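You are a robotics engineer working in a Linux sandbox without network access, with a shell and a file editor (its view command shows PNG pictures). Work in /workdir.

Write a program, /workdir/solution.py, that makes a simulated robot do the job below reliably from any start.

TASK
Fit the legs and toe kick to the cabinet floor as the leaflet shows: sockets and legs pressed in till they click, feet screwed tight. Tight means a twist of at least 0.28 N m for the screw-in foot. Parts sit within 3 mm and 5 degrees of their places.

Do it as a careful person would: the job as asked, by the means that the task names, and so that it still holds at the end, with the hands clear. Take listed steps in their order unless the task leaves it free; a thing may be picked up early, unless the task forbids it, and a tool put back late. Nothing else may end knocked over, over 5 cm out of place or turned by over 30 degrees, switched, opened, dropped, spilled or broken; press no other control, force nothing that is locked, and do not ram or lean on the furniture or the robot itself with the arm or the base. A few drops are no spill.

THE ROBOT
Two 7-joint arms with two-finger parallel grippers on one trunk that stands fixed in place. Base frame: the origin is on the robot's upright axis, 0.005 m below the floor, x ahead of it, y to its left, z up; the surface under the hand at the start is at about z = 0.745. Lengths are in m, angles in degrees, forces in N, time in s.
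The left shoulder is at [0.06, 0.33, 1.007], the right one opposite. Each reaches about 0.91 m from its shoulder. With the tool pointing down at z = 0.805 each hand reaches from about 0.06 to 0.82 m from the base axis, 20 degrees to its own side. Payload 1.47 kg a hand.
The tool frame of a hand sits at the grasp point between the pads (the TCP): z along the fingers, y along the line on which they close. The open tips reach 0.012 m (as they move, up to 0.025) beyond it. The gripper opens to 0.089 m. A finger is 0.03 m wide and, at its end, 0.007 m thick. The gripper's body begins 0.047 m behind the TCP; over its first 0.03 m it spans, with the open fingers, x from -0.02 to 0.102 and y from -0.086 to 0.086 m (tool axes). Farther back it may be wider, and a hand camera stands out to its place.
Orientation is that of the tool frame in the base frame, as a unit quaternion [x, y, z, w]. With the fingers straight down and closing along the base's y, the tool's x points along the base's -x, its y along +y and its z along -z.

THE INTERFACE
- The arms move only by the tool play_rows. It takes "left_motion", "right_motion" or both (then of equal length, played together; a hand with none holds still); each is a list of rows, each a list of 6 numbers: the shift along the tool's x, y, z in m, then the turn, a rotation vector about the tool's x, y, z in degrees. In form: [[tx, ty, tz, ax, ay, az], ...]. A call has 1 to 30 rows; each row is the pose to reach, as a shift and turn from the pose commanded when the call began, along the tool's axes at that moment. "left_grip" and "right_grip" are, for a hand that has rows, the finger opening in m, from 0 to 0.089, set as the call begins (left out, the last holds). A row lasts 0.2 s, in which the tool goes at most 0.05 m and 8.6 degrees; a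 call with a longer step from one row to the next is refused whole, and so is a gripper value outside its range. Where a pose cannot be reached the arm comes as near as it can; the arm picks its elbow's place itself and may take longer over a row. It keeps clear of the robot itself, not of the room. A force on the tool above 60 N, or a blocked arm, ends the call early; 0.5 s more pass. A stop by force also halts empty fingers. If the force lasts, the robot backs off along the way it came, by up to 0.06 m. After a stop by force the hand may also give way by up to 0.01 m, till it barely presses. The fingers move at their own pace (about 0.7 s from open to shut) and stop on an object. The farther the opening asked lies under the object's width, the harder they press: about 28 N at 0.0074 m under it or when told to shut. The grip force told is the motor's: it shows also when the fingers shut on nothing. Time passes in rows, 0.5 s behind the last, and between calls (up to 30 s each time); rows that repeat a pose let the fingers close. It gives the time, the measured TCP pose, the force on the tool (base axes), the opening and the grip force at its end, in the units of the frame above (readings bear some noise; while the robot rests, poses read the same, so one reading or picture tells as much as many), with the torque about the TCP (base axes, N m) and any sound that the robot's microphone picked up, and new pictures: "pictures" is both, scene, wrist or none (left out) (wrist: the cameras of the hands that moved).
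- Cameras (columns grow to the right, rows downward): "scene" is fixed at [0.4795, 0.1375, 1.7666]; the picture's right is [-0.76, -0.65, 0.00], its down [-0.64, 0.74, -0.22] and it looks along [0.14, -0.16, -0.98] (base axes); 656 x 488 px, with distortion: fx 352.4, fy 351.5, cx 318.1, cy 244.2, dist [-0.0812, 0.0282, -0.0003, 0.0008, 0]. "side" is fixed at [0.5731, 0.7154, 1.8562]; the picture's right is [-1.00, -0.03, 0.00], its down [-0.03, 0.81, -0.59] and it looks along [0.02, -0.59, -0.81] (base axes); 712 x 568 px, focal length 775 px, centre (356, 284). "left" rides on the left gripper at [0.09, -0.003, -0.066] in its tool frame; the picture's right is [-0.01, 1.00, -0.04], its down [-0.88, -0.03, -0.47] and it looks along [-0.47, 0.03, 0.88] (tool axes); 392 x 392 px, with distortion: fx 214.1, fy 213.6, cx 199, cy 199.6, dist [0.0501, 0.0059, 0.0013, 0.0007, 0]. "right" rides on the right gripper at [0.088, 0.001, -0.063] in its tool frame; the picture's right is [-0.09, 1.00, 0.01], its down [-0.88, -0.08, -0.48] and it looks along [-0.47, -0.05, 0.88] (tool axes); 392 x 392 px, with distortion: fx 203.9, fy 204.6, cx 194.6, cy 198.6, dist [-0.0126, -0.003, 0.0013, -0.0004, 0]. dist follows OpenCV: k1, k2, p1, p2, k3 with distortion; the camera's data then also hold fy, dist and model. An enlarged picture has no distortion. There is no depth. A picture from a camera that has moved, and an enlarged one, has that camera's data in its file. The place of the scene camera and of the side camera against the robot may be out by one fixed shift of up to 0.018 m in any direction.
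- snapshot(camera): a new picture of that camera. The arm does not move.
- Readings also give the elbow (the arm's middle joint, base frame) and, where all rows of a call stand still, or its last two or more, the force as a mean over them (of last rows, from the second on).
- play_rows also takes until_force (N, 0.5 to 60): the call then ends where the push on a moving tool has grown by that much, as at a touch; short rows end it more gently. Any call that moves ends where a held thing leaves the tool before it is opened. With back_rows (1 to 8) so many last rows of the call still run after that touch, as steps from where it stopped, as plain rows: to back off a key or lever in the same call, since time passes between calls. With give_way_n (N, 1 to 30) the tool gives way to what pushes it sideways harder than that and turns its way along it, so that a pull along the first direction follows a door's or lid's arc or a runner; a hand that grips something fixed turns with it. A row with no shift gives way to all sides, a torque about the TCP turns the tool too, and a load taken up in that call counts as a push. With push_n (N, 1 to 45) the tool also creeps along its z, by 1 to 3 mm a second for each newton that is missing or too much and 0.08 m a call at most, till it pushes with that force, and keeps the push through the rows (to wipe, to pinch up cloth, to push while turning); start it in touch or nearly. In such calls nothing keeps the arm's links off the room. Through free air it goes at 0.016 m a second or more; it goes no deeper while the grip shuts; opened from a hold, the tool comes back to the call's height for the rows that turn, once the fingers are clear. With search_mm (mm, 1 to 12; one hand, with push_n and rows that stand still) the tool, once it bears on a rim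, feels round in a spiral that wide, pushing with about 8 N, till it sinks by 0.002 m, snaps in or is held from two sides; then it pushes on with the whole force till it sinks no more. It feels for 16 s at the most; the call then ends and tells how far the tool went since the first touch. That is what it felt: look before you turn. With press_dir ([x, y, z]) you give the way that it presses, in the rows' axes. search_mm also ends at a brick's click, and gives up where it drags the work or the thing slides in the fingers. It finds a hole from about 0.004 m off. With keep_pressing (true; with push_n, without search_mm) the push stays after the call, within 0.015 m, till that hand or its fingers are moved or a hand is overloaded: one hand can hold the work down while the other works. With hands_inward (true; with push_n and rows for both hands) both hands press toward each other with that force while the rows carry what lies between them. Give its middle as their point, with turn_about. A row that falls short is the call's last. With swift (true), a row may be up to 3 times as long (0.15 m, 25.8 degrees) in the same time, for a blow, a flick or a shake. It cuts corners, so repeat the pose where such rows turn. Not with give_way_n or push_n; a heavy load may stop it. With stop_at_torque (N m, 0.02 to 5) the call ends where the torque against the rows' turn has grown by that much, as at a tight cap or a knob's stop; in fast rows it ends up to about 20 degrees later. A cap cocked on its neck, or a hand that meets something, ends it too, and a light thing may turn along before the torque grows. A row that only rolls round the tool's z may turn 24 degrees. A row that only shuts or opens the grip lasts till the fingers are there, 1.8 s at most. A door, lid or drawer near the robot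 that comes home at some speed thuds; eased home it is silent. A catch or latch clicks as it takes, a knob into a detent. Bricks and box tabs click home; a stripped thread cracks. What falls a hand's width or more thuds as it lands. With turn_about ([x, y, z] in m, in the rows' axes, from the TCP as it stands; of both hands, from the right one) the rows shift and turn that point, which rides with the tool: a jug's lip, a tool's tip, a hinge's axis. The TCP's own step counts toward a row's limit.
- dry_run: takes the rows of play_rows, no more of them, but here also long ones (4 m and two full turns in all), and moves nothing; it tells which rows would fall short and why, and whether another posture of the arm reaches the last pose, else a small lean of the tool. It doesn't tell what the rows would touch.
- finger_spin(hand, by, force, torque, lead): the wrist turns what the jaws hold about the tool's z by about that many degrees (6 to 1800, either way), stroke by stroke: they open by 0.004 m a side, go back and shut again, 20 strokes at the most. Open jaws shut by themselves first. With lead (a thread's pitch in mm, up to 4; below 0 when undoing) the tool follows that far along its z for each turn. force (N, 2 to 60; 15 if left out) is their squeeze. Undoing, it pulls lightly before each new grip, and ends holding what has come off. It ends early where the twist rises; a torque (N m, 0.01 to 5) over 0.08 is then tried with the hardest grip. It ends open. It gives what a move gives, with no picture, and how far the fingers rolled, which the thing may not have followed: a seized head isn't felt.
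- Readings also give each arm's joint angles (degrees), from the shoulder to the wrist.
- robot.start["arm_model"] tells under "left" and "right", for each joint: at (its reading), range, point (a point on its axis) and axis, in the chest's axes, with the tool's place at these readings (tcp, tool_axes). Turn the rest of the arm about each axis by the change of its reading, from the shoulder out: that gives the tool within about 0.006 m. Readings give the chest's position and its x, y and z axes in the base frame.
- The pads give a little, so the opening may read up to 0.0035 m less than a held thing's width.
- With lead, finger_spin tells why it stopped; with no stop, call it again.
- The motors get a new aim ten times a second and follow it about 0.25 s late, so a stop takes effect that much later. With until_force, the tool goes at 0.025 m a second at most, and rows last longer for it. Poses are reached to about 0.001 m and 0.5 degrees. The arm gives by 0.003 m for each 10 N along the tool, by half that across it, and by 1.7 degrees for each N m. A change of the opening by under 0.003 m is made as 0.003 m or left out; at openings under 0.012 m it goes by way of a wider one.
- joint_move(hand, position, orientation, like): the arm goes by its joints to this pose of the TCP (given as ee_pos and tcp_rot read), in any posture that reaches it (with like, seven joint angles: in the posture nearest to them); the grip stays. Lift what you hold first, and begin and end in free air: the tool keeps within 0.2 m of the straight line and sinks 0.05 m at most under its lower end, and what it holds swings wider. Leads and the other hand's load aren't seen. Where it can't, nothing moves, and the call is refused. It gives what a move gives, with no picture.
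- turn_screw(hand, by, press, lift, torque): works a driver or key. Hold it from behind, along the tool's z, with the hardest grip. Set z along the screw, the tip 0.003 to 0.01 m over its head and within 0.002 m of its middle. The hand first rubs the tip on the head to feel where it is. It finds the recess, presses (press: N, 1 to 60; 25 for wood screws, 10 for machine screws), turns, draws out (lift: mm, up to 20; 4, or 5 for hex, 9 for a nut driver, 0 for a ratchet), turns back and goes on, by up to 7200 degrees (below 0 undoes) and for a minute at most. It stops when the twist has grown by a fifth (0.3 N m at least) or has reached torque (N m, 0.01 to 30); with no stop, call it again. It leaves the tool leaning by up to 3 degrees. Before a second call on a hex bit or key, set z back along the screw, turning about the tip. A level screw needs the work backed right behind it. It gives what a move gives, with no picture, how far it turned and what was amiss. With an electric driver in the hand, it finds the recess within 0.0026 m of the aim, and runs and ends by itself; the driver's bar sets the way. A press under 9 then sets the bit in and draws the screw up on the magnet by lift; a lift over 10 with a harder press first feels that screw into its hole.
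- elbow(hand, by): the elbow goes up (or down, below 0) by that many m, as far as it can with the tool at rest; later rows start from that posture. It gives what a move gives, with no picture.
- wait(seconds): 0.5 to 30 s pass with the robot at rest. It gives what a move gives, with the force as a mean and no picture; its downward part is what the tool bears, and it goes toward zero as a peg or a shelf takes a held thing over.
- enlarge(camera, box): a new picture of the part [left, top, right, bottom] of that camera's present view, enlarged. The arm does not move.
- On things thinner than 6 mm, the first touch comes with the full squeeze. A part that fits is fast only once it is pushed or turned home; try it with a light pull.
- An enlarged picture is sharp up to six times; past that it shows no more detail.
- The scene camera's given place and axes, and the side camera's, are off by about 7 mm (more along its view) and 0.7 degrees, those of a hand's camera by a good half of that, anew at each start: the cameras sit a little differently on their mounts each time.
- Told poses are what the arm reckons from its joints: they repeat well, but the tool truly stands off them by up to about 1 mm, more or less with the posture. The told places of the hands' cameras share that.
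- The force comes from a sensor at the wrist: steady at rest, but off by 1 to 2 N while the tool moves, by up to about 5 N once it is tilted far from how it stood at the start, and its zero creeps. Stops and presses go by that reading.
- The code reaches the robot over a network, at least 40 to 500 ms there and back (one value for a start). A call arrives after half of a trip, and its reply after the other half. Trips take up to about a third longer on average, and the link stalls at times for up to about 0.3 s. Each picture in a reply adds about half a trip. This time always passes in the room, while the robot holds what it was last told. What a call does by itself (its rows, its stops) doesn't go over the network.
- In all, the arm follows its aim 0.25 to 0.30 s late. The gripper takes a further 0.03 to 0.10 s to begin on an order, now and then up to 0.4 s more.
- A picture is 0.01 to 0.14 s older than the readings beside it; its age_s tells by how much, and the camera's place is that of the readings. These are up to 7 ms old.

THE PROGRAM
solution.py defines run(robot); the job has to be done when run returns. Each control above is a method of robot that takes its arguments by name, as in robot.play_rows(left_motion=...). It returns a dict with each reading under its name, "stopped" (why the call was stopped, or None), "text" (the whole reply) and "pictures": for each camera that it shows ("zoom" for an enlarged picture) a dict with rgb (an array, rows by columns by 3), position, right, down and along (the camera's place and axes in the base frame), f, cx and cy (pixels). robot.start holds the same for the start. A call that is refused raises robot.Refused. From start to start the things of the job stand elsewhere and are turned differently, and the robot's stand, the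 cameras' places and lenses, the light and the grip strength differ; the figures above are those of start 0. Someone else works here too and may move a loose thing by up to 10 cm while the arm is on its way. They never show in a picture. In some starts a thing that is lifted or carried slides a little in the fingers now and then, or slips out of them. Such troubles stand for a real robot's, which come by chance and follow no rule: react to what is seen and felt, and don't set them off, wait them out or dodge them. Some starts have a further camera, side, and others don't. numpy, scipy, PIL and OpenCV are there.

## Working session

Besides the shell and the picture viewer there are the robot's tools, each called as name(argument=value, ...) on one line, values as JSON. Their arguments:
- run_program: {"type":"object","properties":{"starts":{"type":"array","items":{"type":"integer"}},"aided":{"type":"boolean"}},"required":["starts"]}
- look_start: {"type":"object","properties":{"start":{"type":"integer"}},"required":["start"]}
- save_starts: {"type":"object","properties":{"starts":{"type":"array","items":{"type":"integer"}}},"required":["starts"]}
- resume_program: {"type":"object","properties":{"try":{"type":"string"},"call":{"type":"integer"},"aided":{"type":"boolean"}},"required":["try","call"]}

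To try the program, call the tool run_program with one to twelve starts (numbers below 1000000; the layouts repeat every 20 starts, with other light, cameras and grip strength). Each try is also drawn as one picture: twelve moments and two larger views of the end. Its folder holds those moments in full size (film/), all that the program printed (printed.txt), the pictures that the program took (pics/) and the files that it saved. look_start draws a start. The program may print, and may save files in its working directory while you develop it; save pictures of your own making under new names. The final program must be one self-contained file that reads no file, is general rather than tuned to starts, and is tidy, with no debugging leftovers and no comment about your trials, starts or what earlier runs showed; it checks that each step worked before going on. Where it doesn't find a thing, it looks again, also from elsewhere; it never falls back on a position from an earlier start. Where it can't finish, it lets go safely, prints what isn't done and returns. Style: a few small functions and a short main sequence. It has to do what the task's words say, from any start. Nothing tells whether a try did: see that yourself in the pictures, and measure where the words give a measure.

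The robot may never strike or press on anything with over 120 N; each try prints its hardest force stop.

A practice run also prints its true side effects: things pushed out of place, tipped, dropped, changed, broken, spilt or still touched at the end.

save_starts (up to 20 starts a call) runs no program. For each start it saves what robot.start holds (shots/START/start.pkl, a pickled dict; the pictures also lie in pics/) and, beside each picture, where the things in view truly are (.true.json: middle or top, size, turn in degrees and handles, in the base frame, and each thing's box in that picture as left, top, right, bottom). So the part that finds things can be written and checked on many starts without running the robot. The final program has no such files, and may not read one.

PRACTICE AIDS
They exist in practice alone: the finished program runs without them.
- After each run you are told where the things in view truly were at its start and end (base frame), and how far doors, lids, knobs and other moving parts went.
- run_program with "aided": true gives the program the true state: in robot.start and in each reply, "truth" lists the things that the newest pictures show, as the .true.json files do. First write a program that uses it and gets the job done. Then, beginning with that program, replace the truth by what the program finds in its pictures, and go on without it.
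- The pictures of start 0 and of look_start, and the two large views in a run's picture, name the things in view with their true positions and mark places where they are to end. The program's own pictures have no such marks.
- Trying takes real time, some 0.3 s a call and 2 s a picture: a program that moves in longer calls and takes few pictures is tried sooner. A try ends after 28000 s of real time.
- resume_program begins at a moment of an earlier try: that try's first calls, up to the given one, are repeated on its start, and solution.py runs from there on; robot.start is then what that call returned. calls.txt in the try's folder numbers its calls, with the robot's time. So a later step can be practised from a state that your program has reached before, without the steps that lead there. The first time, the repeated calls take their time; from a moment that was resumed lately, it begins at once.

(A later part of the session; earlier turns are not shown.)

```bash
cd /workdir && cat src/f_bench.py
```

```text
# ---------------------------------------------------------------- what is where, and how to get at it

HOVER = 0.06
Option = namedtuple("Option", "cost arm tool part")
Move = namedtuple("Move", "cost pick place seat")


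class Bench:
    """What is known of the table: the panel, the parts in their seats, the loose parts and the leaflet."""

    def __init__(self, pose, scale):
        self.panel, self.scale = model("panel", scale, pose), scale
        self.seated = {}  # (kind, seat number): how far that part still is above home
        self.fast = set()  # those of them that are known to be home
        self.loose = []
        self.leaflet = np.zeros(GRID.shape[:2])  # its height over each cell
        self.free = []  # spots of bare table
        self.failed = []  # tool poses at which something went wrong

    @property
    def table(self):
        return self.panel.pose[2, 3] - PANEL_THICKNESS * self.scale

    @property
    def boards(self):
        return self.table + BOARD_THICKNESS * self.scale

    @property
    def fitted(self):
        return [self.home(*place, gap) for place, gap in self.seated.items()]

    def home(self, kind, seat, gap=0.0):
        spot = SEATS[:2].mean(axis=0) if kind == "toe kick" else SEATS[seat]
        return model(kind, self.scale, self.panel.pose @ shift(*(spot + KINDS[kind].home * UP) * self.scale + gap * UP))

    def unfinished(self):
        places = [(kind, seat) for kind in KINDS for seat in range(1 if kind == "toe kick" else len(SEATS))]
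        return [place for place in places if place not in self.fast]

    def free_seats(self, kind):
        return [seat for other, seat in self.unfinished() if other == kind and (kind, seat) not in self.seated]

    def ground(self, spot):
        return self.panel.pose[2, 3] if self.panel.covers(spot) else self.table

    def opening(self, kind):
        return max(KINDS[kind].width * self.scale + 0.013, 0.044)

    def track_panel(self, views, others=(), elsewhere=()):
        """Fit the panel and what is on it to the views, from where it was and from other poses."""
        matches = []
        for pose, wide in product((self.panel.pose, *elsewhere), ((), (0.015, 0.009))):
            things = [thing.at(pose @ inverse(self.panel.pose) @ thing.pose) for thing in (self.panel, *self.fitted)]
            matches.append(fit(views, things, np.array([0.002, 0.002, 0, 0, 0, 0.7]) * (1 + len(wide)), others=others,
                               above=pose[2, 3] - 0.001, reaches=(*wide, 0.005, 0.003, 0.002, 0.001)))
        panel, share = max(matches, key=itemgetter(1))
        if share < 0.28:
            raise Setback("the panel is not where it was")
        self.panel = panel

    def survey(self, views):
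        """Find the panel, the leaflet, the bare table and the loose parts."""
        self.seated, self.loose = dict.fromkeys(self.fast, 0), []
        white = find_white(views, self.panel, range(-30, 31, 2), length(GRID - self.panel.middle[:2]) < 0.12)
        self.track_panel(best_views(views, self.panel.middle), elsewhere=[white.pose])
        wide = sheets(views, self.panel)
        behind = wide & (GRID[..., 0] > self.panel.middle[0] + 0.1)
        self.leaflet = behind * np.minimum(0.02 + 0.8 * CELL * np.cumsum(behind, axis=0), 0.15)
        bare = ndimage.gaussian_filter(from_above(views, "table", self.table), 2) > 0.35
        self.free = GRID[ndimage.distance_transform_edt(bare) * CELL > 0.06]
        allowed = cv2.dilate(np.uint8(wide), disc(0.01)) == 0
        if self.missing("toe kick"):
            self.take_in([find_toe_kick(views, self.scale, self.table, allowed, self.fitted)])
        self.find_small_parts(views, allowed)
        self.search_seats(views)

    def missing(self, kind):
        return len(self.free_seats(kind)) > sum(part.kind == kind for part in self.loose)

    def take_in(self, matches, known=()):
        """Count the best matches among the loose parts, as long as such parts are missing."""
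        for part, share in sorted(matches, key=itemgetter(1), reverse=True):
            needed = 0.5 if any(thing.covers(part.middle, 0.008) for thing in known) else 0.33
            taken = any(other.distance(part.middle[None]) < 0.008 for other in (*self.loose, *known))
            if share > needed and self.missing(part.kind) and not taken:
                self.loose.append(squared_up(part))

    def find_small_parts(self, views, allowed):
        known, matches = self.fitted + self.loose, []
        for spot in blobs(from_above(views, "grey", self.table + 0.031 * self.scale, known), 0.15):
            if allowed[cell_of(spot)] and not any(thing.covers(spot, 0.004) for thing in known):
                for lift in 0.003, 0.012, 0.023:  # on the ground, in a board, on a board
                    matches.append(identify(views, spot, self.scale, self.ground(spot), lift, known))
                    if matches[-1][1] > 0.6:
                        break
        self.take_in(matches, known)

    def search_seats(self, views):
        """A part that slipped from the hand, or could not be made fast, may be in a seat or on its rim."""
        kind = self.unfinished()[0][0]
        rules, seats = KINDS[kind], self.free_seats(kind) if self.missing(kind) else []
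        guesses = [(self.home(kind, seat, gap), rocking)
                   for seat, gap, rocking in product(seats, (rules.lodged - 0.004, 0.002, rules.entry), (0, 2))]
        for seat, heading in product(seats, range(0, 360, 60)):
            part = self.home(kind, seat, rules.lodged - 0.004)
            guesses.append((part.at(part.pose @ turn(*25 * turn(z=heading)[:3, 0])), 6))
        matches = [fit(best_views(views, guess.middle, 6), [guess], [0.003, 0.003, 0.003, rocking, rocking, 2],
                       others=self.fitted, above=self.boards - 0.005) for guess, rocking in guesses]
        self.take_in(sorted(matches, key=lambda match: match[1] - 0.005 * min(match[0].tilt, 12))[-1:])

    def settle(self):
        """Count a loose part as seated if it stands upright in a free seat."""
        for part in list(self.loose):
            for seat in self.free_seats(part.kind):
                offset = (part.pose - self.home(part.kind, seat).pose)[:3, 3]
                if part.tilt < 6 and length(offset[:2]) < 0.003 and abs(offset[2]) < KINDS[part.kind].lodged:
                    self.seated[part.kind, seat] = offset[2]
                    self.loose.remove(part)

    def chart(self, margin, without=None):
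        """The height of the highest thing within the margin of each cell."""
        heights = self.table + self.leaflet
        for thing in [self.panel, *self.fitted, *self.loose]:
            for solid in thing.solids if thing is not without else ():
                corners, footprint = apply(thing.pose, solid.corners), np.zeros(heights.shape)
                cv2.fillConvexPoly(footprint, cv2.convexHull(np.int32(cell_of(corners)[::-1]).T), corners[:, 2].max())
                heights = np.maximum(heights, footprint)
        return cv2.dilate(heights, disc(margin))

    def clearance(self, chart, arm, joints, points):
        """For each row of joint angles, how high the wrist and these points of the tool stay above all things."""
        tools, wrists, _ = arm.forward(joints)
        body = np.hstack([points @ tools[:, :3, :3].transpose(0, 2, 1) + tools[:, None, :3, 3],
                          wrists[:, None] + rod(0.06, (-0.055, 0)).points])
        heights = chart[cell_of(body)]
        bulky = np.r_[points[:, 2] < -0.045, np.ones(body.shape[1] - len(points), bool)]
        heights[:, bulky] = np.maximum(heights[:, bulky], self.boards) + 0.005
        return (body[..., 2] - heights).min(axis=1)

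    def costs(self, arm, tools, opening, without=None):
        """How awkward each tool pose is; infinite where it is out of reach or the hand would hit something."""
        tools = np.array(tools)
        joints, reached = arm.solve(tools)
        above, reached_above = arm.solve(shift(z=HOVER) @ tools, joints)
        tight, roomy = (self.clearance(self.chart(margin, without), arm, joints, hand(np.eye(4), opening).points) > 0
                        for margin in (0.003, 0.012))
        slack = np.minimum(joints - arm.limits[0], arm.limits[1] - joints)
        costs = np.degrees(np.arccos(np.clip(-tools[:, 2, 2], -1, 1))) ** 2 / 40 + 40 * ~roomy
        costs += np.maximum(20 - slack, 0).sum(axis=1) + np.abs(above - joints).max(axis=1) / 2
        costs += 3 * np.maximum(60 - joints[:, 3], 0)  # a stretched arm leaves no room for corrections
        costs += sum(150 * (length((tools - tool)[:, :3, 3]) < 0.015) * (length((tools - tool)[:, :3, 0]) < 0.4)
                     for tool in self.failed)
        return np.where(reached & reached_above & tight, costs + np.abs(joints[:, 6]) / 20, np.inf)

    def above_ground(self, tool, part):
        """The tool pose that holds the part, moved up if the fingertips would touch the ground."""
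        tips = hand(tool, self.opening(part.kind))
        missing = max(self.ground(part.middle), part.bottom) + 0.004 - replace(tips, solids=tips.solids[:8]).bottom
        return raised(tool, max(missing, 0))

    def options(self, arms, part, without):
        """The best way to hold the part at its pose, for each arm and grasp that can."""
        ways, best = [], {}
        for (number, (grasp, cost)), spin in product(enumerate(grasps(part.kind, self.scale)), KINDS[part.kind].spins):
            exact = propped_up(part).pose @ turn(z=spin) @ grasp
            if angle(exact[:3, 2], -UP) < 66:
                tool = self.above_ground(exact, part)
                if tool[2, 3] - exact[2, 3] < 0.0145:
                    ways.append((number, cost + 150 * abs(tool[2, 1]), tool))
        for arm in arms if ways else ():
            costs = self.costs(arm, [tool for *_, tool in ways], self.opening(part.kind), without)
            costs += 30 * length(part.middle - arm.shoulder) + 8 * arm.parked
            for (number, extra, tool), cost in zip(ways, costs):
                if cost + extra < best.get((arm, number), [np.inf])[0]:
                    best[arm, number] = Option(cost + extra, arm, tool, part)
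        return best

    def stops(self, part):
        """Poses in which the part can be put down to take it anew, on the bare table or on the panel."""
        spots = [self.free[length(self.free - wish).argmin()]
                 for wish in (part.middle[:2], (0.55, -0.35), (0.55, 0.35)) if len(self.free)]
        spots += [*apply(self.panel.pose, np.outer([-0.02, 0.08, -0.075], [0, self.scale, 0]))[:, :2]]
        chart = self.chart(0.006, part)
        for spot, tilt in product(spots, STOPS[part.kind]):
            for heading in range(0, 360, 30 if max(tilt) % 180 or part.kind == "socket" else 360):
                placed = resting(part.at(self.panel.pose @ turn(z=heading) @ turn(*tilt)), spot, self.ground(spot))
                if placed.tilt < part.tilt + 15 and chart[cell_of(placed.points)].max() < placed.bottom + 0.001:
                    yield placed

    def first_moves(self, arms, part):
        """The moves that bring the part to a free seat, else to a stop on the way there; the best first."""
        def moves(picks, places, seat=None, onward=0):
            pairs = [(pick, places[key]) for key, pick in picks.items() if key in places]
            return [Move(pick.cost + place.cost + 100 * length(pick.part.middle - place.part.middle) + onward,
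                         pick, place, seat) for pick, place in pairs]

        picks = self.options(arms, part, part)
        seats = {seat: self.options(arms, self.home(part.kind, seat), part) for seat in self.free_seats(part.kind)}
        found = [move for seat, places in seats.items() for move in moves(picks, places, seat)]
        for stop in self.stops(part) if picks and not found else ():
            holds = self.options(arms, stop, part)
            # With no way on from there either, it is progress to have the part more upright, or off the panel.
            onward = min((move.cost for places in seats.values() for move in moves(holds, places)),
                         default=2000 + 20 * stop.tilt + 300 * self.panel.covers(stop.middle))
            found += moves(picks, holds, onward=onward)
        return sorted(found, key=lambda move: move.cost)

    def next_move(self, arms, kind):
        """What lies on the panel goes first. An awkward leg goes early, while there is most room;
        any other awkward part waits until its neighbours are gone, and its best seat is kept for it.
        """
        parts = [part for part in self.loose if part.kind == kind]
        for group in [part for part in parts if self.panel.covers(part.middle)], parts:
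            choices = [moves for part in group if (moves := self.first_moves(arms, part))]
            choices.sort(key=lambda moves: moves[0].cost)
            if choices:
                hardest = choices[-1][0]
                if kind == "leg" or len(choices) == 1:
                    return hardest
                return min(choices[0], key=lambda move: move.cost + hardest.cost * (move.seat == hardest.seat))
        raise Setback(f"no {kind} found that can be brought to a free seat")
```

```bash
cd /workdir && cat runs/029_start106/log.txt | head -80; ls runs | tail -12; ls runs/029_start106 | head
```

```text
   55 track_panel 0.93 0.1 0.1 0.0 0.0 0.0 0.0
   55 track_panel 0.93 0.1 0.1 0.0 0.0 0.0 0.0
   55 track_panel 0.93 0.3 -1.7 0.0 0.0 0.0 0.0
   55 track_panel 0.93 0.3 -1.7 0.0 0.0 0.0 0.0
   59 find_open_end 0.77 -0.2 -1.2 0.0 0.0 0.0 -0.4
   bore 0.23
   61 find_open_end 0.81 -0.1 -2.1 0.0 0.0 0.0 -0.3
   bore -1.11
   63 find_open_end 0.91 0.3 -0.1 0.0 -0.0 0.0 0.1
   bore 1.06
   65 find_open_end 0.68 0.3 -1.1 0.0 -0.0 0.0 0.0
   bore 1.41
   67 find_open_end 0.67 0.5 -1.1 0.0 0.0 0.0 -0.2
   bore -0.99
[67] survey s=1.0566 [ 0.4753 -0.0437  0.7569] f0(427,-255,6) f0(435,-350,6) f0(519,-248,5) f0(527,-342,6) l90(515,-436,0) l90(615,-426,1) l90(793,-340,1) l90(801,-234,-1) s0(406,357,12) s0(417,247,12) s0(501,366,12) s0(512,257,12) t0(692,3,23)
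[67 t=127] right socket [0.4172 0.2474] -> 0 tilts 0 0 82
   73 pick 0.88 0.2 -0.5 0.1 0.0 0.0 -0.0
   75 lower straddle 0.8
   79 track_panel 0.86 -0.3 0.3 0.0 0.0 0.0 0.1
   79 track_panel 0.86 -0.3 0.3 0.0 0.0 0.0 0.1
   81 lower gauge 11.8
   83 track_load 0.88 0.7 -0.1 0.0 0.0 0.0 -0.2
   83 track_panel 0.85 -0.1 -0.3 0.0 0.0 0.0 -0.0
   83 track_panel 0.85 -0.1 -0.3 0.0 0.0 0.0 -0.0
   86 lower insert 1.4
   heard 90 snap
[92 t=169] left socket [0.5122 0.257 ] -> 1 tilts 0 0 105
   97 pick 0.68 -0.7 -1.6 0.0 0.0 0.0 0.3
   99 lower straddle 0.1
   105 track_panel 0.89 -0.0 -0.7 0.0 0.0 0.0 0.1
   105 track_panel 0.89 -0.0 -0.7 0.0 0.0 0.0 0.1
   107 lower gauge 11.2
   109 track_load 0.75 -0.1 -0.2 -0.0 0.0 0.1 -0.5
   109 track_panel 0.81 -0.3 0.1 0.0 0.0 0.0 -0.0
   109 track_panel 0.81 -0.3 0.1 0.0 0.0 0.0 -0.0
   112 lower insert 1.5
   heard 116 snap
[118 t=213] left socket [0.501  0.3663] -> 3 tilts 0 0 105
   124 pick 0.70 -0.6 -1.8 -0.0 0.0 0.0 -0.1
   126 lower straddle -0.0
   131 track_panel 0.90 -0.2 1.4 0.0 0.0 0.0 0.1
   131 track_panel 0.90 -0.2 1.4 0.0 0.0 0.0 0.1
   133 lower gauge 11.3
   135 track_load 0.81 0.1 -0.4 -0.0 0.0 0.1 -0.1
   135 track_panel 0.90 0.4 -0.3 0.0 0.0 0.0 0.0
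   135 track_panel 0.90 0.4 -0.3 0.0 0.0 0.0 0.0
   138 lower insert 1.2
   heard 142 snap
[144 t=256] left socket [0.406  0.3568] -> 2 tilts 0 0 97
   148 pick 0.69 0.1 -1.5 0.1 0.0 0.0 0.1
   150 lower straddle 0.3
   154 track_panel 0.86 -0.2 1.5 0.0 0.0 0.0 -0.2
   154 track_panel 0.86 -0.2 1.5 0.0 0.0 0.0 -0.2
   156 lower gauge 10.8
   158 track_load 0.80 0.2 -0.5 0.0 0.0 0.0 -0.3
   158 track_panel 0.88 0.2 0.3 0.0 0.0 0.0 -0.0
   158 track_panel 0.88 0.2 0.3 0.0 0.0 0.0 -0.0
   161 lower insert 1.4
   heard 165 snap
[167 t=295] right leg [ 0.7926 -0.3401] -> None tilts 15 0 450
   173 pick 0.85 0.3 -0.4 -0.2 0.0 0.0 -0.0
   175 lower straddle -0.1
   181 lower put_down 7.0
[183 t=343] right leg [ 0.5587 -0.0317] -> 1 tilts 52 38 208
   188 pick 0.92 -0.9 -0.8 -0.0 0.0 0.0 0.3
   190 lower straddle 0.1
   196 track_panel 0.82 -2.7 0.9 0.0 0.0 0.0 0.1
   196 track_panel 0.82 -2.7 0.9 0.0 0.0 0.0 0.1
   198 lower gauge 12.4
   200 track_load 0.79 1.0 -0.4 0.0 -0.0 0.0 -0.7
   200 track_panel 0.79 -0.3 -0.2 0.0 0.0 0.0 -0.0
   200 track_panel 0.79 -0.3 -0.2 0.0 0.0 0.0 -0.0
   203 lower insert 1.1
   209 track_panel 0.87 0.2 0.4 0.0 0.0 0.0 -0.1
   209 track_panel 0.87 0.2 0.4 0.0 0.0 0.0 -0.1
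   211 lower reach_over -0.1
   heard 212 snap
[213 t=392] right leg [ 0.5155 -0.4361] -> 3 tilts 45 45 280
   216 pick 0.83 0.7 -0.4 -0.0 0.0 -0.0 0.3
   218 lower straddle -0.3
028_start94
028_start95
029_start101
029_start106
029_start109
029_start111
029_start112
029_start114
029_start67
029_start75
029_start82
029_start93
calls.txt
film
film.png
fits.pkl
log.txt
pics
printed.txt
rec.pkl
solution.py
```

```bash
cd /workdir && sed -n 125,260p runs/029_start106/log.txt | grep -v track_panel | cut -c1-250; cat runs/029_start106/printed.txt | head -30
```

```text
   318 lower gauge 10.7
   320 track_load 0.62 0.1 0.7 0.0 0.0 0.2 0.0
   323 lower insert 1.0
[324 t=586] right foot [ 0.5192 -0.2479] -> 3 tilts 0 0 63
   329 pick 0.71 0.1 0.2 0.1 0.0 0.0 1.2
   331 lower straddle -0.2
Setback: stopped (right hand): the held thing left the tool; the commanded pose is now the measured one
[360] survey s=1.0566 [ 0.472  -0.0406  0.7569] f0(427,-255,6) f0(434,-350,6) f0(527,-342,5) f54(454,-139,18)
[360 t=645] right foot [ 0.4539 -0.1392] -> 3 tilts 44 15 264
   367 pick 0.74 0.6 0.7 0.0 0.3 -0.1 -1.1
   369 lower straddle 0.1
   heard 373 thud
Setback: stopped (right hand): the held thing left the tool; the commanded pose is now the measured one
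   heard 374 thud, thud
[399] survey s=1.0566 [ 0.4721 -0.0406  0.7569] f0(427,-255,6) f0(434,-350,6) f0(527,-342,5)
[399 t=738] left foot [ 0.4267 -0.2552] -> 3 tilts 0 0 75
   403 pick 0.65 0.5 -0.5 0.1 0.0 0.0 -0.6
   405 lower straddle 0.3
   412 lower gauge 11.3
   414 track_load 0.63 -0.4 0.0 0.0 0.0 0.0 1.3
   417 lower insert 13.7
   stroke 0.05 None 893.5
   stroke 0.05 None 890.2
   stroke 0.06 None 886.2
   stroke -0.17 None 884.2
   tighten -0.15 24 884.0
   tighten 0.2 24 883.5
   tighten 0.21 24 883.1
   tighten 0.25 24 882.7
   tighten 0.28 24 882.3
   tighten 0.28 24 881.8
   tighten 0.04 24 879.7
   tighten 0.32 15 878.8
   tighten 0.28 15 878.7
   tighten 0.37 15 878.4
   tighten 0.39 15 878.3
   tighten 0.37 15 878.3
   tighten 0.56 15 877.8
[451 t=873] right foot [ 0.527  -0.3423] -> 2 tilts 0 0 98
   456 pick 0.65 -0.3 0.4 -0.0 0.0 0.0 0.7
   458 lower straddle -0.7
   465 lower gauge 11.0
   467 track_load 0.45 -1.0 0.1 -0.0 -0.0 0.1 -1.2
   470 lower insert 13.2
   stroke 0.01 None 892.6
   stroke 0.03 None 889.0
   stroke 0.01 None 885.5
   stroke -0.18 None 883.5
   tighten -0.21 15 883.4
   tighten 0.21 15 883.4
   tighten 0.25 15 883.3
   tighten 0.28 15 883.3
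   tighten 0.31 15 883.3
   tighten 0.33 15 883.2
   tighten 0.35 15 883.2
   tighten 0.34 15 883.1
   tighten 0.51 15 882.9
   tighten 0.41 15 882.8
   tighten 0.55 15 882.6
[502 t=979] right foot [ 0.4345 -0.3501] -> 1 tilts 0 0 78
   506 pick 0.68 -0.0 0.2 0.1 0.0 0.0 -1.4
   508 lower straddle 0.4
   514 lower gauge 16.2
   518 lower put_down 8.0
Setback: the foot has slid in the fingers and may be askew
[546] survey s=1.0566 [ 0.4724 -0.0399  0.7569] f0(435,-350,6)
[546 t=1048] right foot [ 0.4349 -0.3502] -> 1 tilts 0 0 95
   551 pick 0.68 0.2 0.3 0.0 0.0 0.0 -2.1
   553 lower straddle 0.2
   559 lower gauge 11.4
   561 track_load 0.57 -0.7 -0.0 0.0 -0.0 0.1 0.1
   564 lower insert 13.6
   stroke 0.01 None 893.1
   stroke 0.03 None 889.4
   stroke 0.01 None 885.8
   stroke -0.19 None 884.0
   tighten -0.2 15 883.9
   tighten 0.2 15 883.9
   tighten 0.23 15 883.9
   tighten 0.26 15 883.8
   tighten 0.29 15 883.8
   tighten 0.31 15 883.8
   tighten 0.32 15 883.7
   tighten 0.24 15 883.8
   tighten 0.54 15 883.7
   tighten 0.75 15 883.4
Setback: no foot found that can be brought to a free seat
[621] survey s=1.0566 [ 0.4726 -0.04    0.7569]
Setback: no foot found that can be brought to a free seat
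[649] survey s=1.0566 [ 0.4728 -0.04    0.7569]
Setback: no foot found that can be brought to a free seat
[678] survey s=1.0566 [ 0.4726 -0.0397  0.7569]
Setback: no foot found that can be brought to a free seat
Not done: foot 1
calls 683 sim 1368.4 real 1975 cpu 365
[252] REFUSED 252 joint_move it found no way there; nothing moved
[334] drop
[373] drop
[520] Setback: the foot has slid in the fingers and may be askew
[595] Setback: no foot found that can be brought to a free seat
[621] Setback: no foot found that can be brought to a free seat
[649] Setback: no foot found that can be brought to a free seat
[678] Setback: no foot found that can be brought to a free seat
[683] Not done: foot 1
[683] calls 683 sim 1368.4 real 1975 cpu 365
```

```bash
cd /workdir && cat dev/tr.py dev/calls.py | head -70; cat src/c_parts.py
```

```text
import sys; sys.path[:0]=['/workdir/dev']
from rec import *
# usage: tr.py START namepart CALL [CALL..] -> truth (mm, tilt) of things with that name at those calls
R=records(int(sys.argv[1]))
for i in map(int,sys.argv[3:]):
    T=next(r['truth'] for _,_,r in R[i::-1] if isinstance(r,dict) and r.get('truth'))
    print(i,*['(%.0f %.0f %.0f t%d y%d)'%(*np.array(t['centre'])*1e3,t['tilt'],t['yaw']) for t in T if sys.argv[2] in t['name'] and 'board' not in t['name'].replace(sys.argv[2],'')])
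import sys; sys.path[:0]=['/workdir/dev']
from rec import *
from scipy.spatial.transform import Rotation
np.set_printoptions(precision=1,suppress=True,linewidth=200)
R=records(int(sys.argv[1]))
for i in range(int(sys.argv[2]),min(int(sys.argv[3])+1,len(R))):
    n,k,r=R[i]
    if not isinstance(r,dict): print(i,n,r); continue
    h=k.get('hand') or k.get('camera') or ('left' if 'left_motion' in k else 'right')
    if n in('snapshot','enlarge'): print(i,n,h); continue
    m=k.get(h+'_motion'); z=Rotation.from_quat(r[h+'_tcp_rot']).as_matrix()[:,2]
    print(i,n[:5],h[0],f't={r["time_s"]:.0f}',len(m) if m else '',{a.split('_')[-1]:round(b,3) for a,b in k.items() if isinstance(b,(int,float))} or '',np.array(r[h+'_ee_pos'])*1e3,'tilt%.0f'%np.degrees(np.arccos(min(1,-z[2]))),'F',np.array(r[h+'_ft_force']),'w%.1f'%(r[h+'_grip_width']*1e3),r.get('heard') or '',(r['stopped'] or '')[25:70], *([np.round(r[h+'_joint angles']).astype(int)] if len(sys.argv)>4 else []))


# ---------------------------------------------------------------- the parts at their nominal size

PANEL_THICKNESS, BOARD_THICKNESS, LEG_LENGTH = 0.018, 0.022, 0.078
SEATS = np.array([[x, y, 0] for y in (0.04, -0.08) for x in (-0.088, 0.088)])
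HOLES = np.vstack([SEATS + [x, 0, 0] for x in (-0.027, 0.027)])
SHAPES = {
    "panel": [Solid((0.1333, 0.125), (-PANEL_THICKNESS, 0), white=True),
              *(rod(0.0045, (0, 0), at=hole[:2]) for hole in HOLES)],
    "socket": [rod(0.022, (0, 0.026)), Solid((0.036, 0.025), (0, 0.004), 0.012),
               *(rod(0.004, (-0.01, 0), at=(x, 0)) for x in (-0.027, 0.027))],
    "leg": [rod(0.017, (0, LEG_LENGTH), bevel=(0.002, 0.004)), rod(0.0115, (LEG_LENGTH, LEG_LENGTH))],
    "toe kick": [Solid((0.1515, 0.008), (0, 0.084), at=(0, 0.0405), white=True),
                 *(rod(0.022, (0.044, 0.06), at=(x, 0)) for x in (-0.088, 0.088))],
    "foot": [rod(0.0265, (0.023, 0.038)), rod(0.017, (0.016, 0.023)), rod(0.011, (0, 0.016))],
}

# home: its height in its seat; entry: how far above home it meets the seat's rim; lodged: below this it is inside;
# width, reach: where the fingers take it; spare: by how much they may fall short of that;
# leans: how far the hand may lean against its axis; spins: the turns about its axis after which it looks the same.
Kind = namedtuple("Kind", "home entry lodged width reach spare leans spins")
LEANS, ROUND = (0, 15, -15, 30, -30, 45, -45), range(0, 360, 15)
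KINDS = {
    "socket": Kind(0, 0.01, 0.006, 0.045, 0.008, 0.008, (*LEANS, -65, -122, 180), (0, 180)),
    "leg": Kind(0.004, 0.022, 0.01, 0.034, 0.042, 0.0055,
                (*LEANS, -38, -55, -75, -90, -116, 105, 120, 142, 180), ROUND),
    "toe kick": Kind(0, 0.038, 0.004, 0.016, 0.06, 0.005, (0, 15, 30, 45), (0,)),
    "foot": Kind(0.066, 0.016, 0.0147, 0.0535, 0.022, 0.005, (*LEANS, -65, -90, -122, 180), ROUND),
}

# The ways to lie loose: kind, tilt about its x and y, headings to try, and how much better it must fit to be believed.
RESTS = [("socket", (0, 0), range(0, 180, 30), 0), ("socket", (25, 0), range(0, 360, 30), 0.03),
         ("socket", (97, 0), range(0, 360, 30), 0.06), ("socket", (0, 122), range(0, 360, 30), 0.06),
         ("socket", (180, 0), range(0, 180, 30), 0.15),
         ("leg", (0, 0), [0], 0), ("leg", (0, 62), range(0, 360, 45), 0.1),
         ("leg", (0, 90), range(0, 180, 30), 0), ("leg", (0, 180), [0], 0.03),
         ("foot", (0, 0), [0], 0), ("foot", (0, 54), range(0, 360, 45), 0.06),
         ("foot", (0, 90), range(0, 360, 45), 0.06), ("foot", (0, 180), [0], 0.08)]

# The tilts in which a part may be put down to take it anew.
STOPS = {"socket": [(0, 0), (25, 0), (0, 45), (0, 102), (0, 180)], "leg": [(0, 0), (0, 90), (0, 180)], "toe kick": [],
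         "foot": [(0, 0), (0, 54), (0, 102), (0, 180)]}


def model(kind, scale, pose=np.eye(4)):
    return Thing(kind, [solid.scaled(scale) for solid in SHAPES[kind]], pose)


def grasps(kind, scale):
    """The tool poses, in a part's frame, in which it can be held, each with its cost."""
    rules = KINDS[kind]
    spots = [(np.eye(4), 0)] + [(turn(z=90), 60)] * (kind == "socket")
    if kind == "toe kick":
        spots = [(shift(x, SHAPES[kind][0].middle[1] * scale) @ turn(z=heading), 600 * abs(x))
                 for x in (0, -0.03, 0.03) for heading in (0, 180)]
    for (spot, cost), lean in product(spots, rules.leans):
        tool = turn(x=180) @ turn(y=lean)
        height = rules.reach * scale
        if kind == "leg" or abs(lean) < 70:
            height += np.abs(tool[2, :3]) @ [0.016, 0, 0.01]
        if kind == "leg" and abs(lean) > 90:
            height = LEG_LENGTH * scale - height
        if kind == "socket" and abs(lean) > 70 and cost:
            continue  # the plate is in the way
        flat_view = kind != "leg" and lean < -15
        yield (spot @ shift(z=height) @ tool @ shift(z=0.01 - fingertip(rules.width * scale)),
               cost + abs(lean) * (2.5 if flat_view else 0.5))


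def squared_up(part):
    """The same part; if it is round, spun about its axis so that its y axis is level."""
    if len(KINDS[part.kind].spins) <= 2:
        return part
    return part.at(part.pose @ turn(z=np.degrees(np.arctan2(part.pose[2, 1], part.pose[2, 0]))))


def reversed_leg(leg):
    return squared_up(leg.at(about(leg.middle, 180 * leg.pose[:3, 1]) @ leg.pose))


def toppled(part):
    return part.kind == "toe kick" and part.tilt > 40


def propped_up(part):
    """A toppled toe kick as it will be when the jaws have shut on its upper edge; any other part as it is."""
    if not toppled(part):
        return part
    edge, hinge = part.middle + 0.028 * part.pose[:3, 2], part.pose[:3, 0] * np.sign(part.pose[2, 1])
    return part.at(about(edge, (40 - part.tilt) * hinge) @ part.pose)
```

```bash
cd /workdir && cat src/d_arm.py
```

```text
# ---------------------------------------------------------------- one arm

JOINT_STIFFNESS = np.array([1500, 1500, 1000, 1000, 1000, 800, 800])  # N m per radian


class Arm:
    def __init__(self, robot, side):
        self.robot, self.side, self.reading = robot, side, robot.start
        model = {name: np.array(value) for name, value in robot.start["arm_model"][side].items()}
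        chest = frame(robot.start["chest position"], np.transpose(robot.start["chest axes"]))
        self.zero, self.tool = model["at"], chest @ frame(model["tcp"], model["tool_axes"].T)
        self.pivots, self.axes = apply(chest, model["point"]), model["axis"] @ chest[:3, :3].T
        self.limits = model["range"].T + [[8], [-8]]
        self.limits[:, 3] = 38, 155  # the elbow is neither stretched nor folded
        self.limits[1, 0] = 70  # the upper arm stays off the chest
        self.shoulder, self.outward = self.pivots[0], np.sign(self.pivots[0, 1])
        self.camera = View(robot.start["pictures"][side])
        self.mount = inverse(self.pose) @ self.camera.pose
        self.correction, self.load, self.clicked, self.parked = np.eye(4), None, False, False

    def __getitem__(self, name):
        return np.array(self.reading[f"{self.side}_{name}"], float)

    @property
    def pose(self):
        return frame(self["ee_pos"], Rotation.from_quat(self["tcp_rot"]).as_matrix())

    @property
    def opening(self):
        return float(self["grip_width"])

    @property
    def holds(self):
        return self.load is not None and self.opening > 0.008

    @property
    def held(self):
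        """The load in the base frame."""
        return self.load.at(self.pose @ self.load.pose)

    @held.setter
    def held(self, part):
        self.load = part.at(inverse(self.pose) @ part.pose)

    def forward(self, joints):
        """Tool poses, wrist positions and Jacobians for rows of joint angles."""
        poses, pivots, axes = np.tile(np.eye(4), (len(joints), 1, 1)), [], []
        for pivot, axis, change in zip(self.pivots, self.axes, np.radians(joints - self.zero).T):
            pivots.append(poses[:, :3, :3] @ pivot + poses[:, :3, 3])
            axes.append(poses[:, :3, :3] @ axis)
            turns = Rotation.from_rotvec(np.outer(change, axis)).as_matrix()
            poses = poses @ frame(pivot - turns @ pivot, turns)
        poses = poses @ self.tool
        rates = np.concatenate([np.cross(axes, poses[:, :3, 3] - pivots), axes], axis=2)
        return poses, pivots[5], rates.transpose(1, 2, 0)

    def tool_at(self, joints):
        return self.forward(joints[None])[0][0]

    def solve(self, poses, like=None):
        """Joint angles, elbow up, that come nearest to the poses, and which of the poses they reach."""
        poses, weights = np.array(poses), np.array([1, 1, 1, 0.3, 0.3, 0.3])
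        joints = np.zeros((len(poses), 7)) + ([0, 0, 0, 90, 0, 70, 0] if like is None else like)
        if like is None:
            joints[:, 0] = self.bearing(poses[:, :3, 3] - 0.25 * poses[:, :3, 2]) * self.axes[0, 2]
            tools, _, rates = self.forward(joints)
            turns = Rotation.from_matrix(poses[:, :3, :3] @ tools[:, :3, :3].transpose(0, 2, 1)).as_quat()
            joints[:, 6] = 2 * np.degrees(np.arctan2((turns[:, :3] * rates[:, 3:, 6]).sum(axis=1), turns[:, 3]))
        for _ in range(30):
            tools, _, rates = self.forward(joints)
            turns = Rotation.from_matrix(poses[:, :3, :3] @ tools[:, :3, :3].transpose(0, 2, 1)).as_rotvec()
            misses = np.c_[poses[:, :3, 3] - tools[:, :3, 3], turns] * weights
            rates = rates * weights[:, None]
            pull = np.einsum("nij,ni->nj", rates, misses)
            held = ((joints <= self.limits[0]) & (pull < 0)) | ((joints >= self.limits[1]) & (pull > 0))
            held[:, 2], held[:, 6] = True, False
            damping = np.eye(7) * np.where(held, 1e3, 3e-4)[:, None]
            steps = np.degrees(np.linalg.solve(rates.transpose(0, 2, 1) @ rates + damping, pull[..., None])[..., 0])
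            joints = joints + steps * 25 / np.maximum(np.abs(steps).max(axis=1, keepdims=True), 25)
            joints[:, :6], joints[:, 6] = np.clip(joints, *self.limits)[:, :6], (joints[:, 6] + 180) % 360 - 180
        return joints, (length(misses) < 5e-4) & (np.abs(joints[:, 6]) < self.limits[1, 6])

    def bearing(self, points):
        offsets = points - self.shoulder
        return np.degrees(np.arctan2(offsets[..., 1], offsets[..., 0]))

    def aim(self, target, distance, roll=0, lean=28):
        """The tool pose whose camera looks at the target; without roll, the camera is on the far side."""
        tool = turn(z=self.bearing(target) + roll) @ turn(x=180) @ turn(y=lean)
        return shift(*(target - apply(tool @ self.mount, distance * UP))) @ tool

    def call(self, control, **arguments):
        self.reading = getattr(self.robot, control)(**arguments)
        self.clicked |= any(sound in str(self.reading.get("heard")) for sound in ("snap", "click"))
        if self.reading["stopped"] and not arguments.keys() & {"until_force", "stop_at_torque", "push_n"}:
            raise Setback(self.reading["stopped"])
        return self.reading["stopped"]

    def play(self, rows, grip=None, **options):
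        options[f"{self.side}_motion"] = np.array(rows, float).tolist()
        if grip is not None:
            options[f"{self.side}_grip"] = float(grip)
        return self.call("play_rows", **options)

    def grip(self, opening):
        self.play([np.zeros(6)], opening)

    def glide(self, pose, step=0.03, **options):
        """Go straight to the pose."""
        for _ in range(2):
            row = as_row(inverse(self.pose) @ pose)
            count = min(int(max(length(row[:3]) / step, length(row[3:]) / 8)) + 1, 29)
            stopped = self.play(np.outer(np.r_[1:count + 1, count] / count, row), **options)
            if stopped or length((pose - self.pose)[:3, 3]) < 0.005:
                return
        raise Setback("a pose is out of reach")

    def lower(self, pose, force, step=0.002):
        """Go down to the pose, or until something bears that force. Returns the height left."""
        self.glide(pose, step, until_force=force)
        return self.pose[2, 3] - pose[2, 3]

    def touching_side(self):
        """After a touch from above: 1 or -1, the side along the tool's y on which the hand bears."""
        before = self["moment"]
        self.glide(shift(z=-0.003) @ self.pose)
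        return np.sign(np.cross(UP, self["moment"] - before) @ self.pose[:3, 1])

    def straddle(self, pose, spare):
        """Lower the open fingers round a part. One that lands on something moves off it, nudging the part along."""
        self.glide(raised(pose, 0.04))
        gap = self.lower(pose, 6, 0.004)
        for _ in range(4):
            if gap > spare:
                pose = pose @ shift(y=-0.0045 * self.touching_side())
                self.rise(0.005)
                self.glide(raised(pose, gap + 0.002), 0.002, until_force=6)
                gap = self.lower(pose, 6, 0.004)
        if gap > spare:
            raise Setback("the fingers do not get down beside the part")
        if gap > 0.0015:
            self.rise(0.001)

    def rise(self, height):
        self.play(np.outer(np.linspace(0, height, int(height / 0.016) + 2)[1:], np.r_[self.pose[2, :3], 0, 0, 0]))

    def swing(self, joints, halvings=3):
        """Go to these joint angles through free air; in shorter stages if that is refused."""
        pose = self.tool_at(joints)
        try:
            self.call("joint_move", hand=self.side, position=pose[:3, 3].tolist(), like=joints.tolist(),
                      orientation=Rotation.from_matrix(pose[:3, :3]).as_quat().tolist())
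        except self.robot.Refused:
            if not halvings:
                raise
            for stage in (self["joint angles"] + joints) / 2, joints:
                self.swing(stage, halvings - 1)

    def look(self, detail=None):
        """The hand camera's view: whole, or enlarged round a point."""
        fingers = Thing("fingers", hand(self.pose, self.opening).solids[:10], self.pose)
        if detail is None:
            return View(self.robot.snapshot(camera=self.side)["pictures"][self.side], self.correction, fingers)
        pixel = np.clip(self.camera.project(detail, self.pose @ self.mount), 55, self.camera.size - 55).astype(int)
        reply = self.robot.enlarge(camera=self.side, box=np.r_[pixel - 55, pixel + 55].tolist())
        return View(reply["pictures"]["zoom"], self.correction, fingers)

    @property
    def roll(self):
        """The last joint's angle, counted about the tool's z."""
        return self["joint angles"][6] * np.sign(self.axes[6] @ self.tool[:3, 2])

    def regrip(self, opening, roll):
        self.grip(opening)
        count = int(abs(roll) / 23) + 1
        self.play(np.outer(np.arange(1, count + 1) / count, [0, 0, 0, 0, 0, roll]))
        self.grip(0)

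    def press(self, force):
        """Push straight down. The aim leads the way the arm gives, so that the work is not shoved aside."""
        axes = self.pose[:3, :3]
        rates = axes.T @ self.forward(self["joint angles"][None])[2][0, :3]
        give = rates / JOINT_STIFFNESS @ rates.T + np.diag([1.5e-4, 1.5e-4, 3e-4])
        self.play(np.outer(np.arange(3, force + 27, 3), np.r_[give @ -axes[2], 0, 0, 0]), until_force=force)
```

```bash
cd /workdir && python3 dev/calls.py 106 366 375 j; python3 dev/tr.py 106 "screw-in foot" 367 372 373 374 376 380; cat dev/rec.py | head -20
```

```text
366 play_ r t=688 2  [ 458.  -121.9  874.8] tilt44 F [-0.4 -0.3 -0.4] w69.7   [  37   34    1   88  -19   98 -147]
367 snapshot right
368 play_ r t=689 3  [450.  -95.4 854.6] tilt44 F [-0.3 -0.6 -0.5] w69.7   [  39   38    2   86  -17   98 -144]
369 play_ r t=693 14 {'force': 6} [ 458.7 -122.5  814.8] tilt44 F [-0.4 -0.4 -0.5] w69.7   [  36   39    1   90  -18   91 -144]
370 play_ r t=695 1 {'grip': 0.0} [ 458.6 -122.3  815. ] tilt44 F [-0.2 -0.4 -0.4] w54.1   [  36   39    1   90  -18   91 -144]
371 play_ r t=696 2  [ 458.7 -122.7  844.7] tilt44 F [ 0.  -0.4 -1.2] w54.1   [  36   37    2   89  -18   95 -145]
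372 play_ r t=698 4  [ 458.9 -121.9  928.1] tilt44 F [-0.3 -0.5 -0.9] w54.1   [  36   31    2   84  -19  106 -148]
373 joint r t=701   [ 417.3 -142.8  948.3] tilt11 F [-0.4 -0.1 -0.4] w0.0 thud  held thing left the tool; the commanded pose [ 27  -2   0 121   1  73 -16]
374 play_ r t=702 1 {'grip': 0.013} [ 417.1 -143.   948.4] tilt11 F [-0.1 -0.4 -0.4] w12.7 thud, thud  [ 27  -3   0 121   1  72 -16]
375 play_ r t=704 4  [ 417.3 -143.1 1008.3] tilt11 F [-0.1 -0.5 -0.2] w12.7   [ 27  -5   0 114   1  82 -16]
367 (427 -255 773 t0 y115) (435 -350 773 t0 y88) (448 -146 786 t53 y134) (527 -342 773 t0 y131)
372 (427 -255 773 t0 y115) (435 -350 773 t0 y88) (448 -146 899 t54 y134) (527 -342 773 t0 y131)
373 (427 -255 773 t0 y115) (435 -350 773 t0 y88) (252 -196 626 t65 y-134) (527 -342 773 t0 y131)
374 (427 -255 773 t0 y115) (435 -350 773 t0 y88) (-470 -1377 44 t75 y11) (527 -342 773 t0 y131)
376 (427 -255 773 t0 y115) (435 -350 773 t0 y88) (-711 -1624 36 t96 y162) (527 -342 773 t0 y131)
380 (427 -255 773 t0 y115) (435 -350 773 t0 y88) (-711 -1624 36 t96 y162) (527 -342 773 t0 y131)
import pickle,glob,sys,time,cv2,numpy as np
def records(start,run='*'):
    f=open(sorted(glob.glob(f'/workdir/runs/{run}_start{start}/rec.pkl'))[-1],'rb'); out=[]
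    while True:
        try: n,k,r=pickle.load(f)
        except EOFError: return out
        if isinstance(r,dict):
            for p in r['pictures'].values(): p['rgb']=cv2.imdecode(p['rgb'],1)
        out.append((n,k,r))
def start_of(run): return int(glob.glob(f'/workdir/runs/{run:03d}_*')[0].split('start')[1])
def sheet(ims,n=4,out='v/a.png',scale=1):
    ims=[np.dstack([i]*3) if i.ndim==2 else i for i in ims]; h=max(i.shape[0] for i in ims); w=max(i.shape[1] for i in ims)
    ims=[np.pad(np.uint8(i),((0,h-i.shape[0]),(0,w-i.shape[1]),(0,0))) for i in ims]
    while len(ims)%n: ims.append(ims[0]*0)
    cv2.imwrite(out,cv2.resize(np.vstack([np.hstack(ims[i:i+n]) for i in range(0,len(ims),n)]),None,fx=scale,fy=scale,interpolation=cv2.INTER_AREA))
def label(im,t):
    im=np.ascontiguousarray(im); cv2.putText(im,str(t),(4,22),0,0.7,(0,255,255),2); return im
if __name__=='__main__':
    a=[float(x) for x in sys.argv[1:]]+[0,1e9,6,0.6][len(sys.argv)-2:]
    sheet([label(np.uint8(255*(p['rgb'][...,::-1]/255)**0.75),i) for i,(n,k,r) in enumerate(records(int(a[0]))) if i and a[1]<=i<=a[2] and isinstance(r,dict) for p in r['pictures'].values()],int(a[3]),scale=a[4])
```

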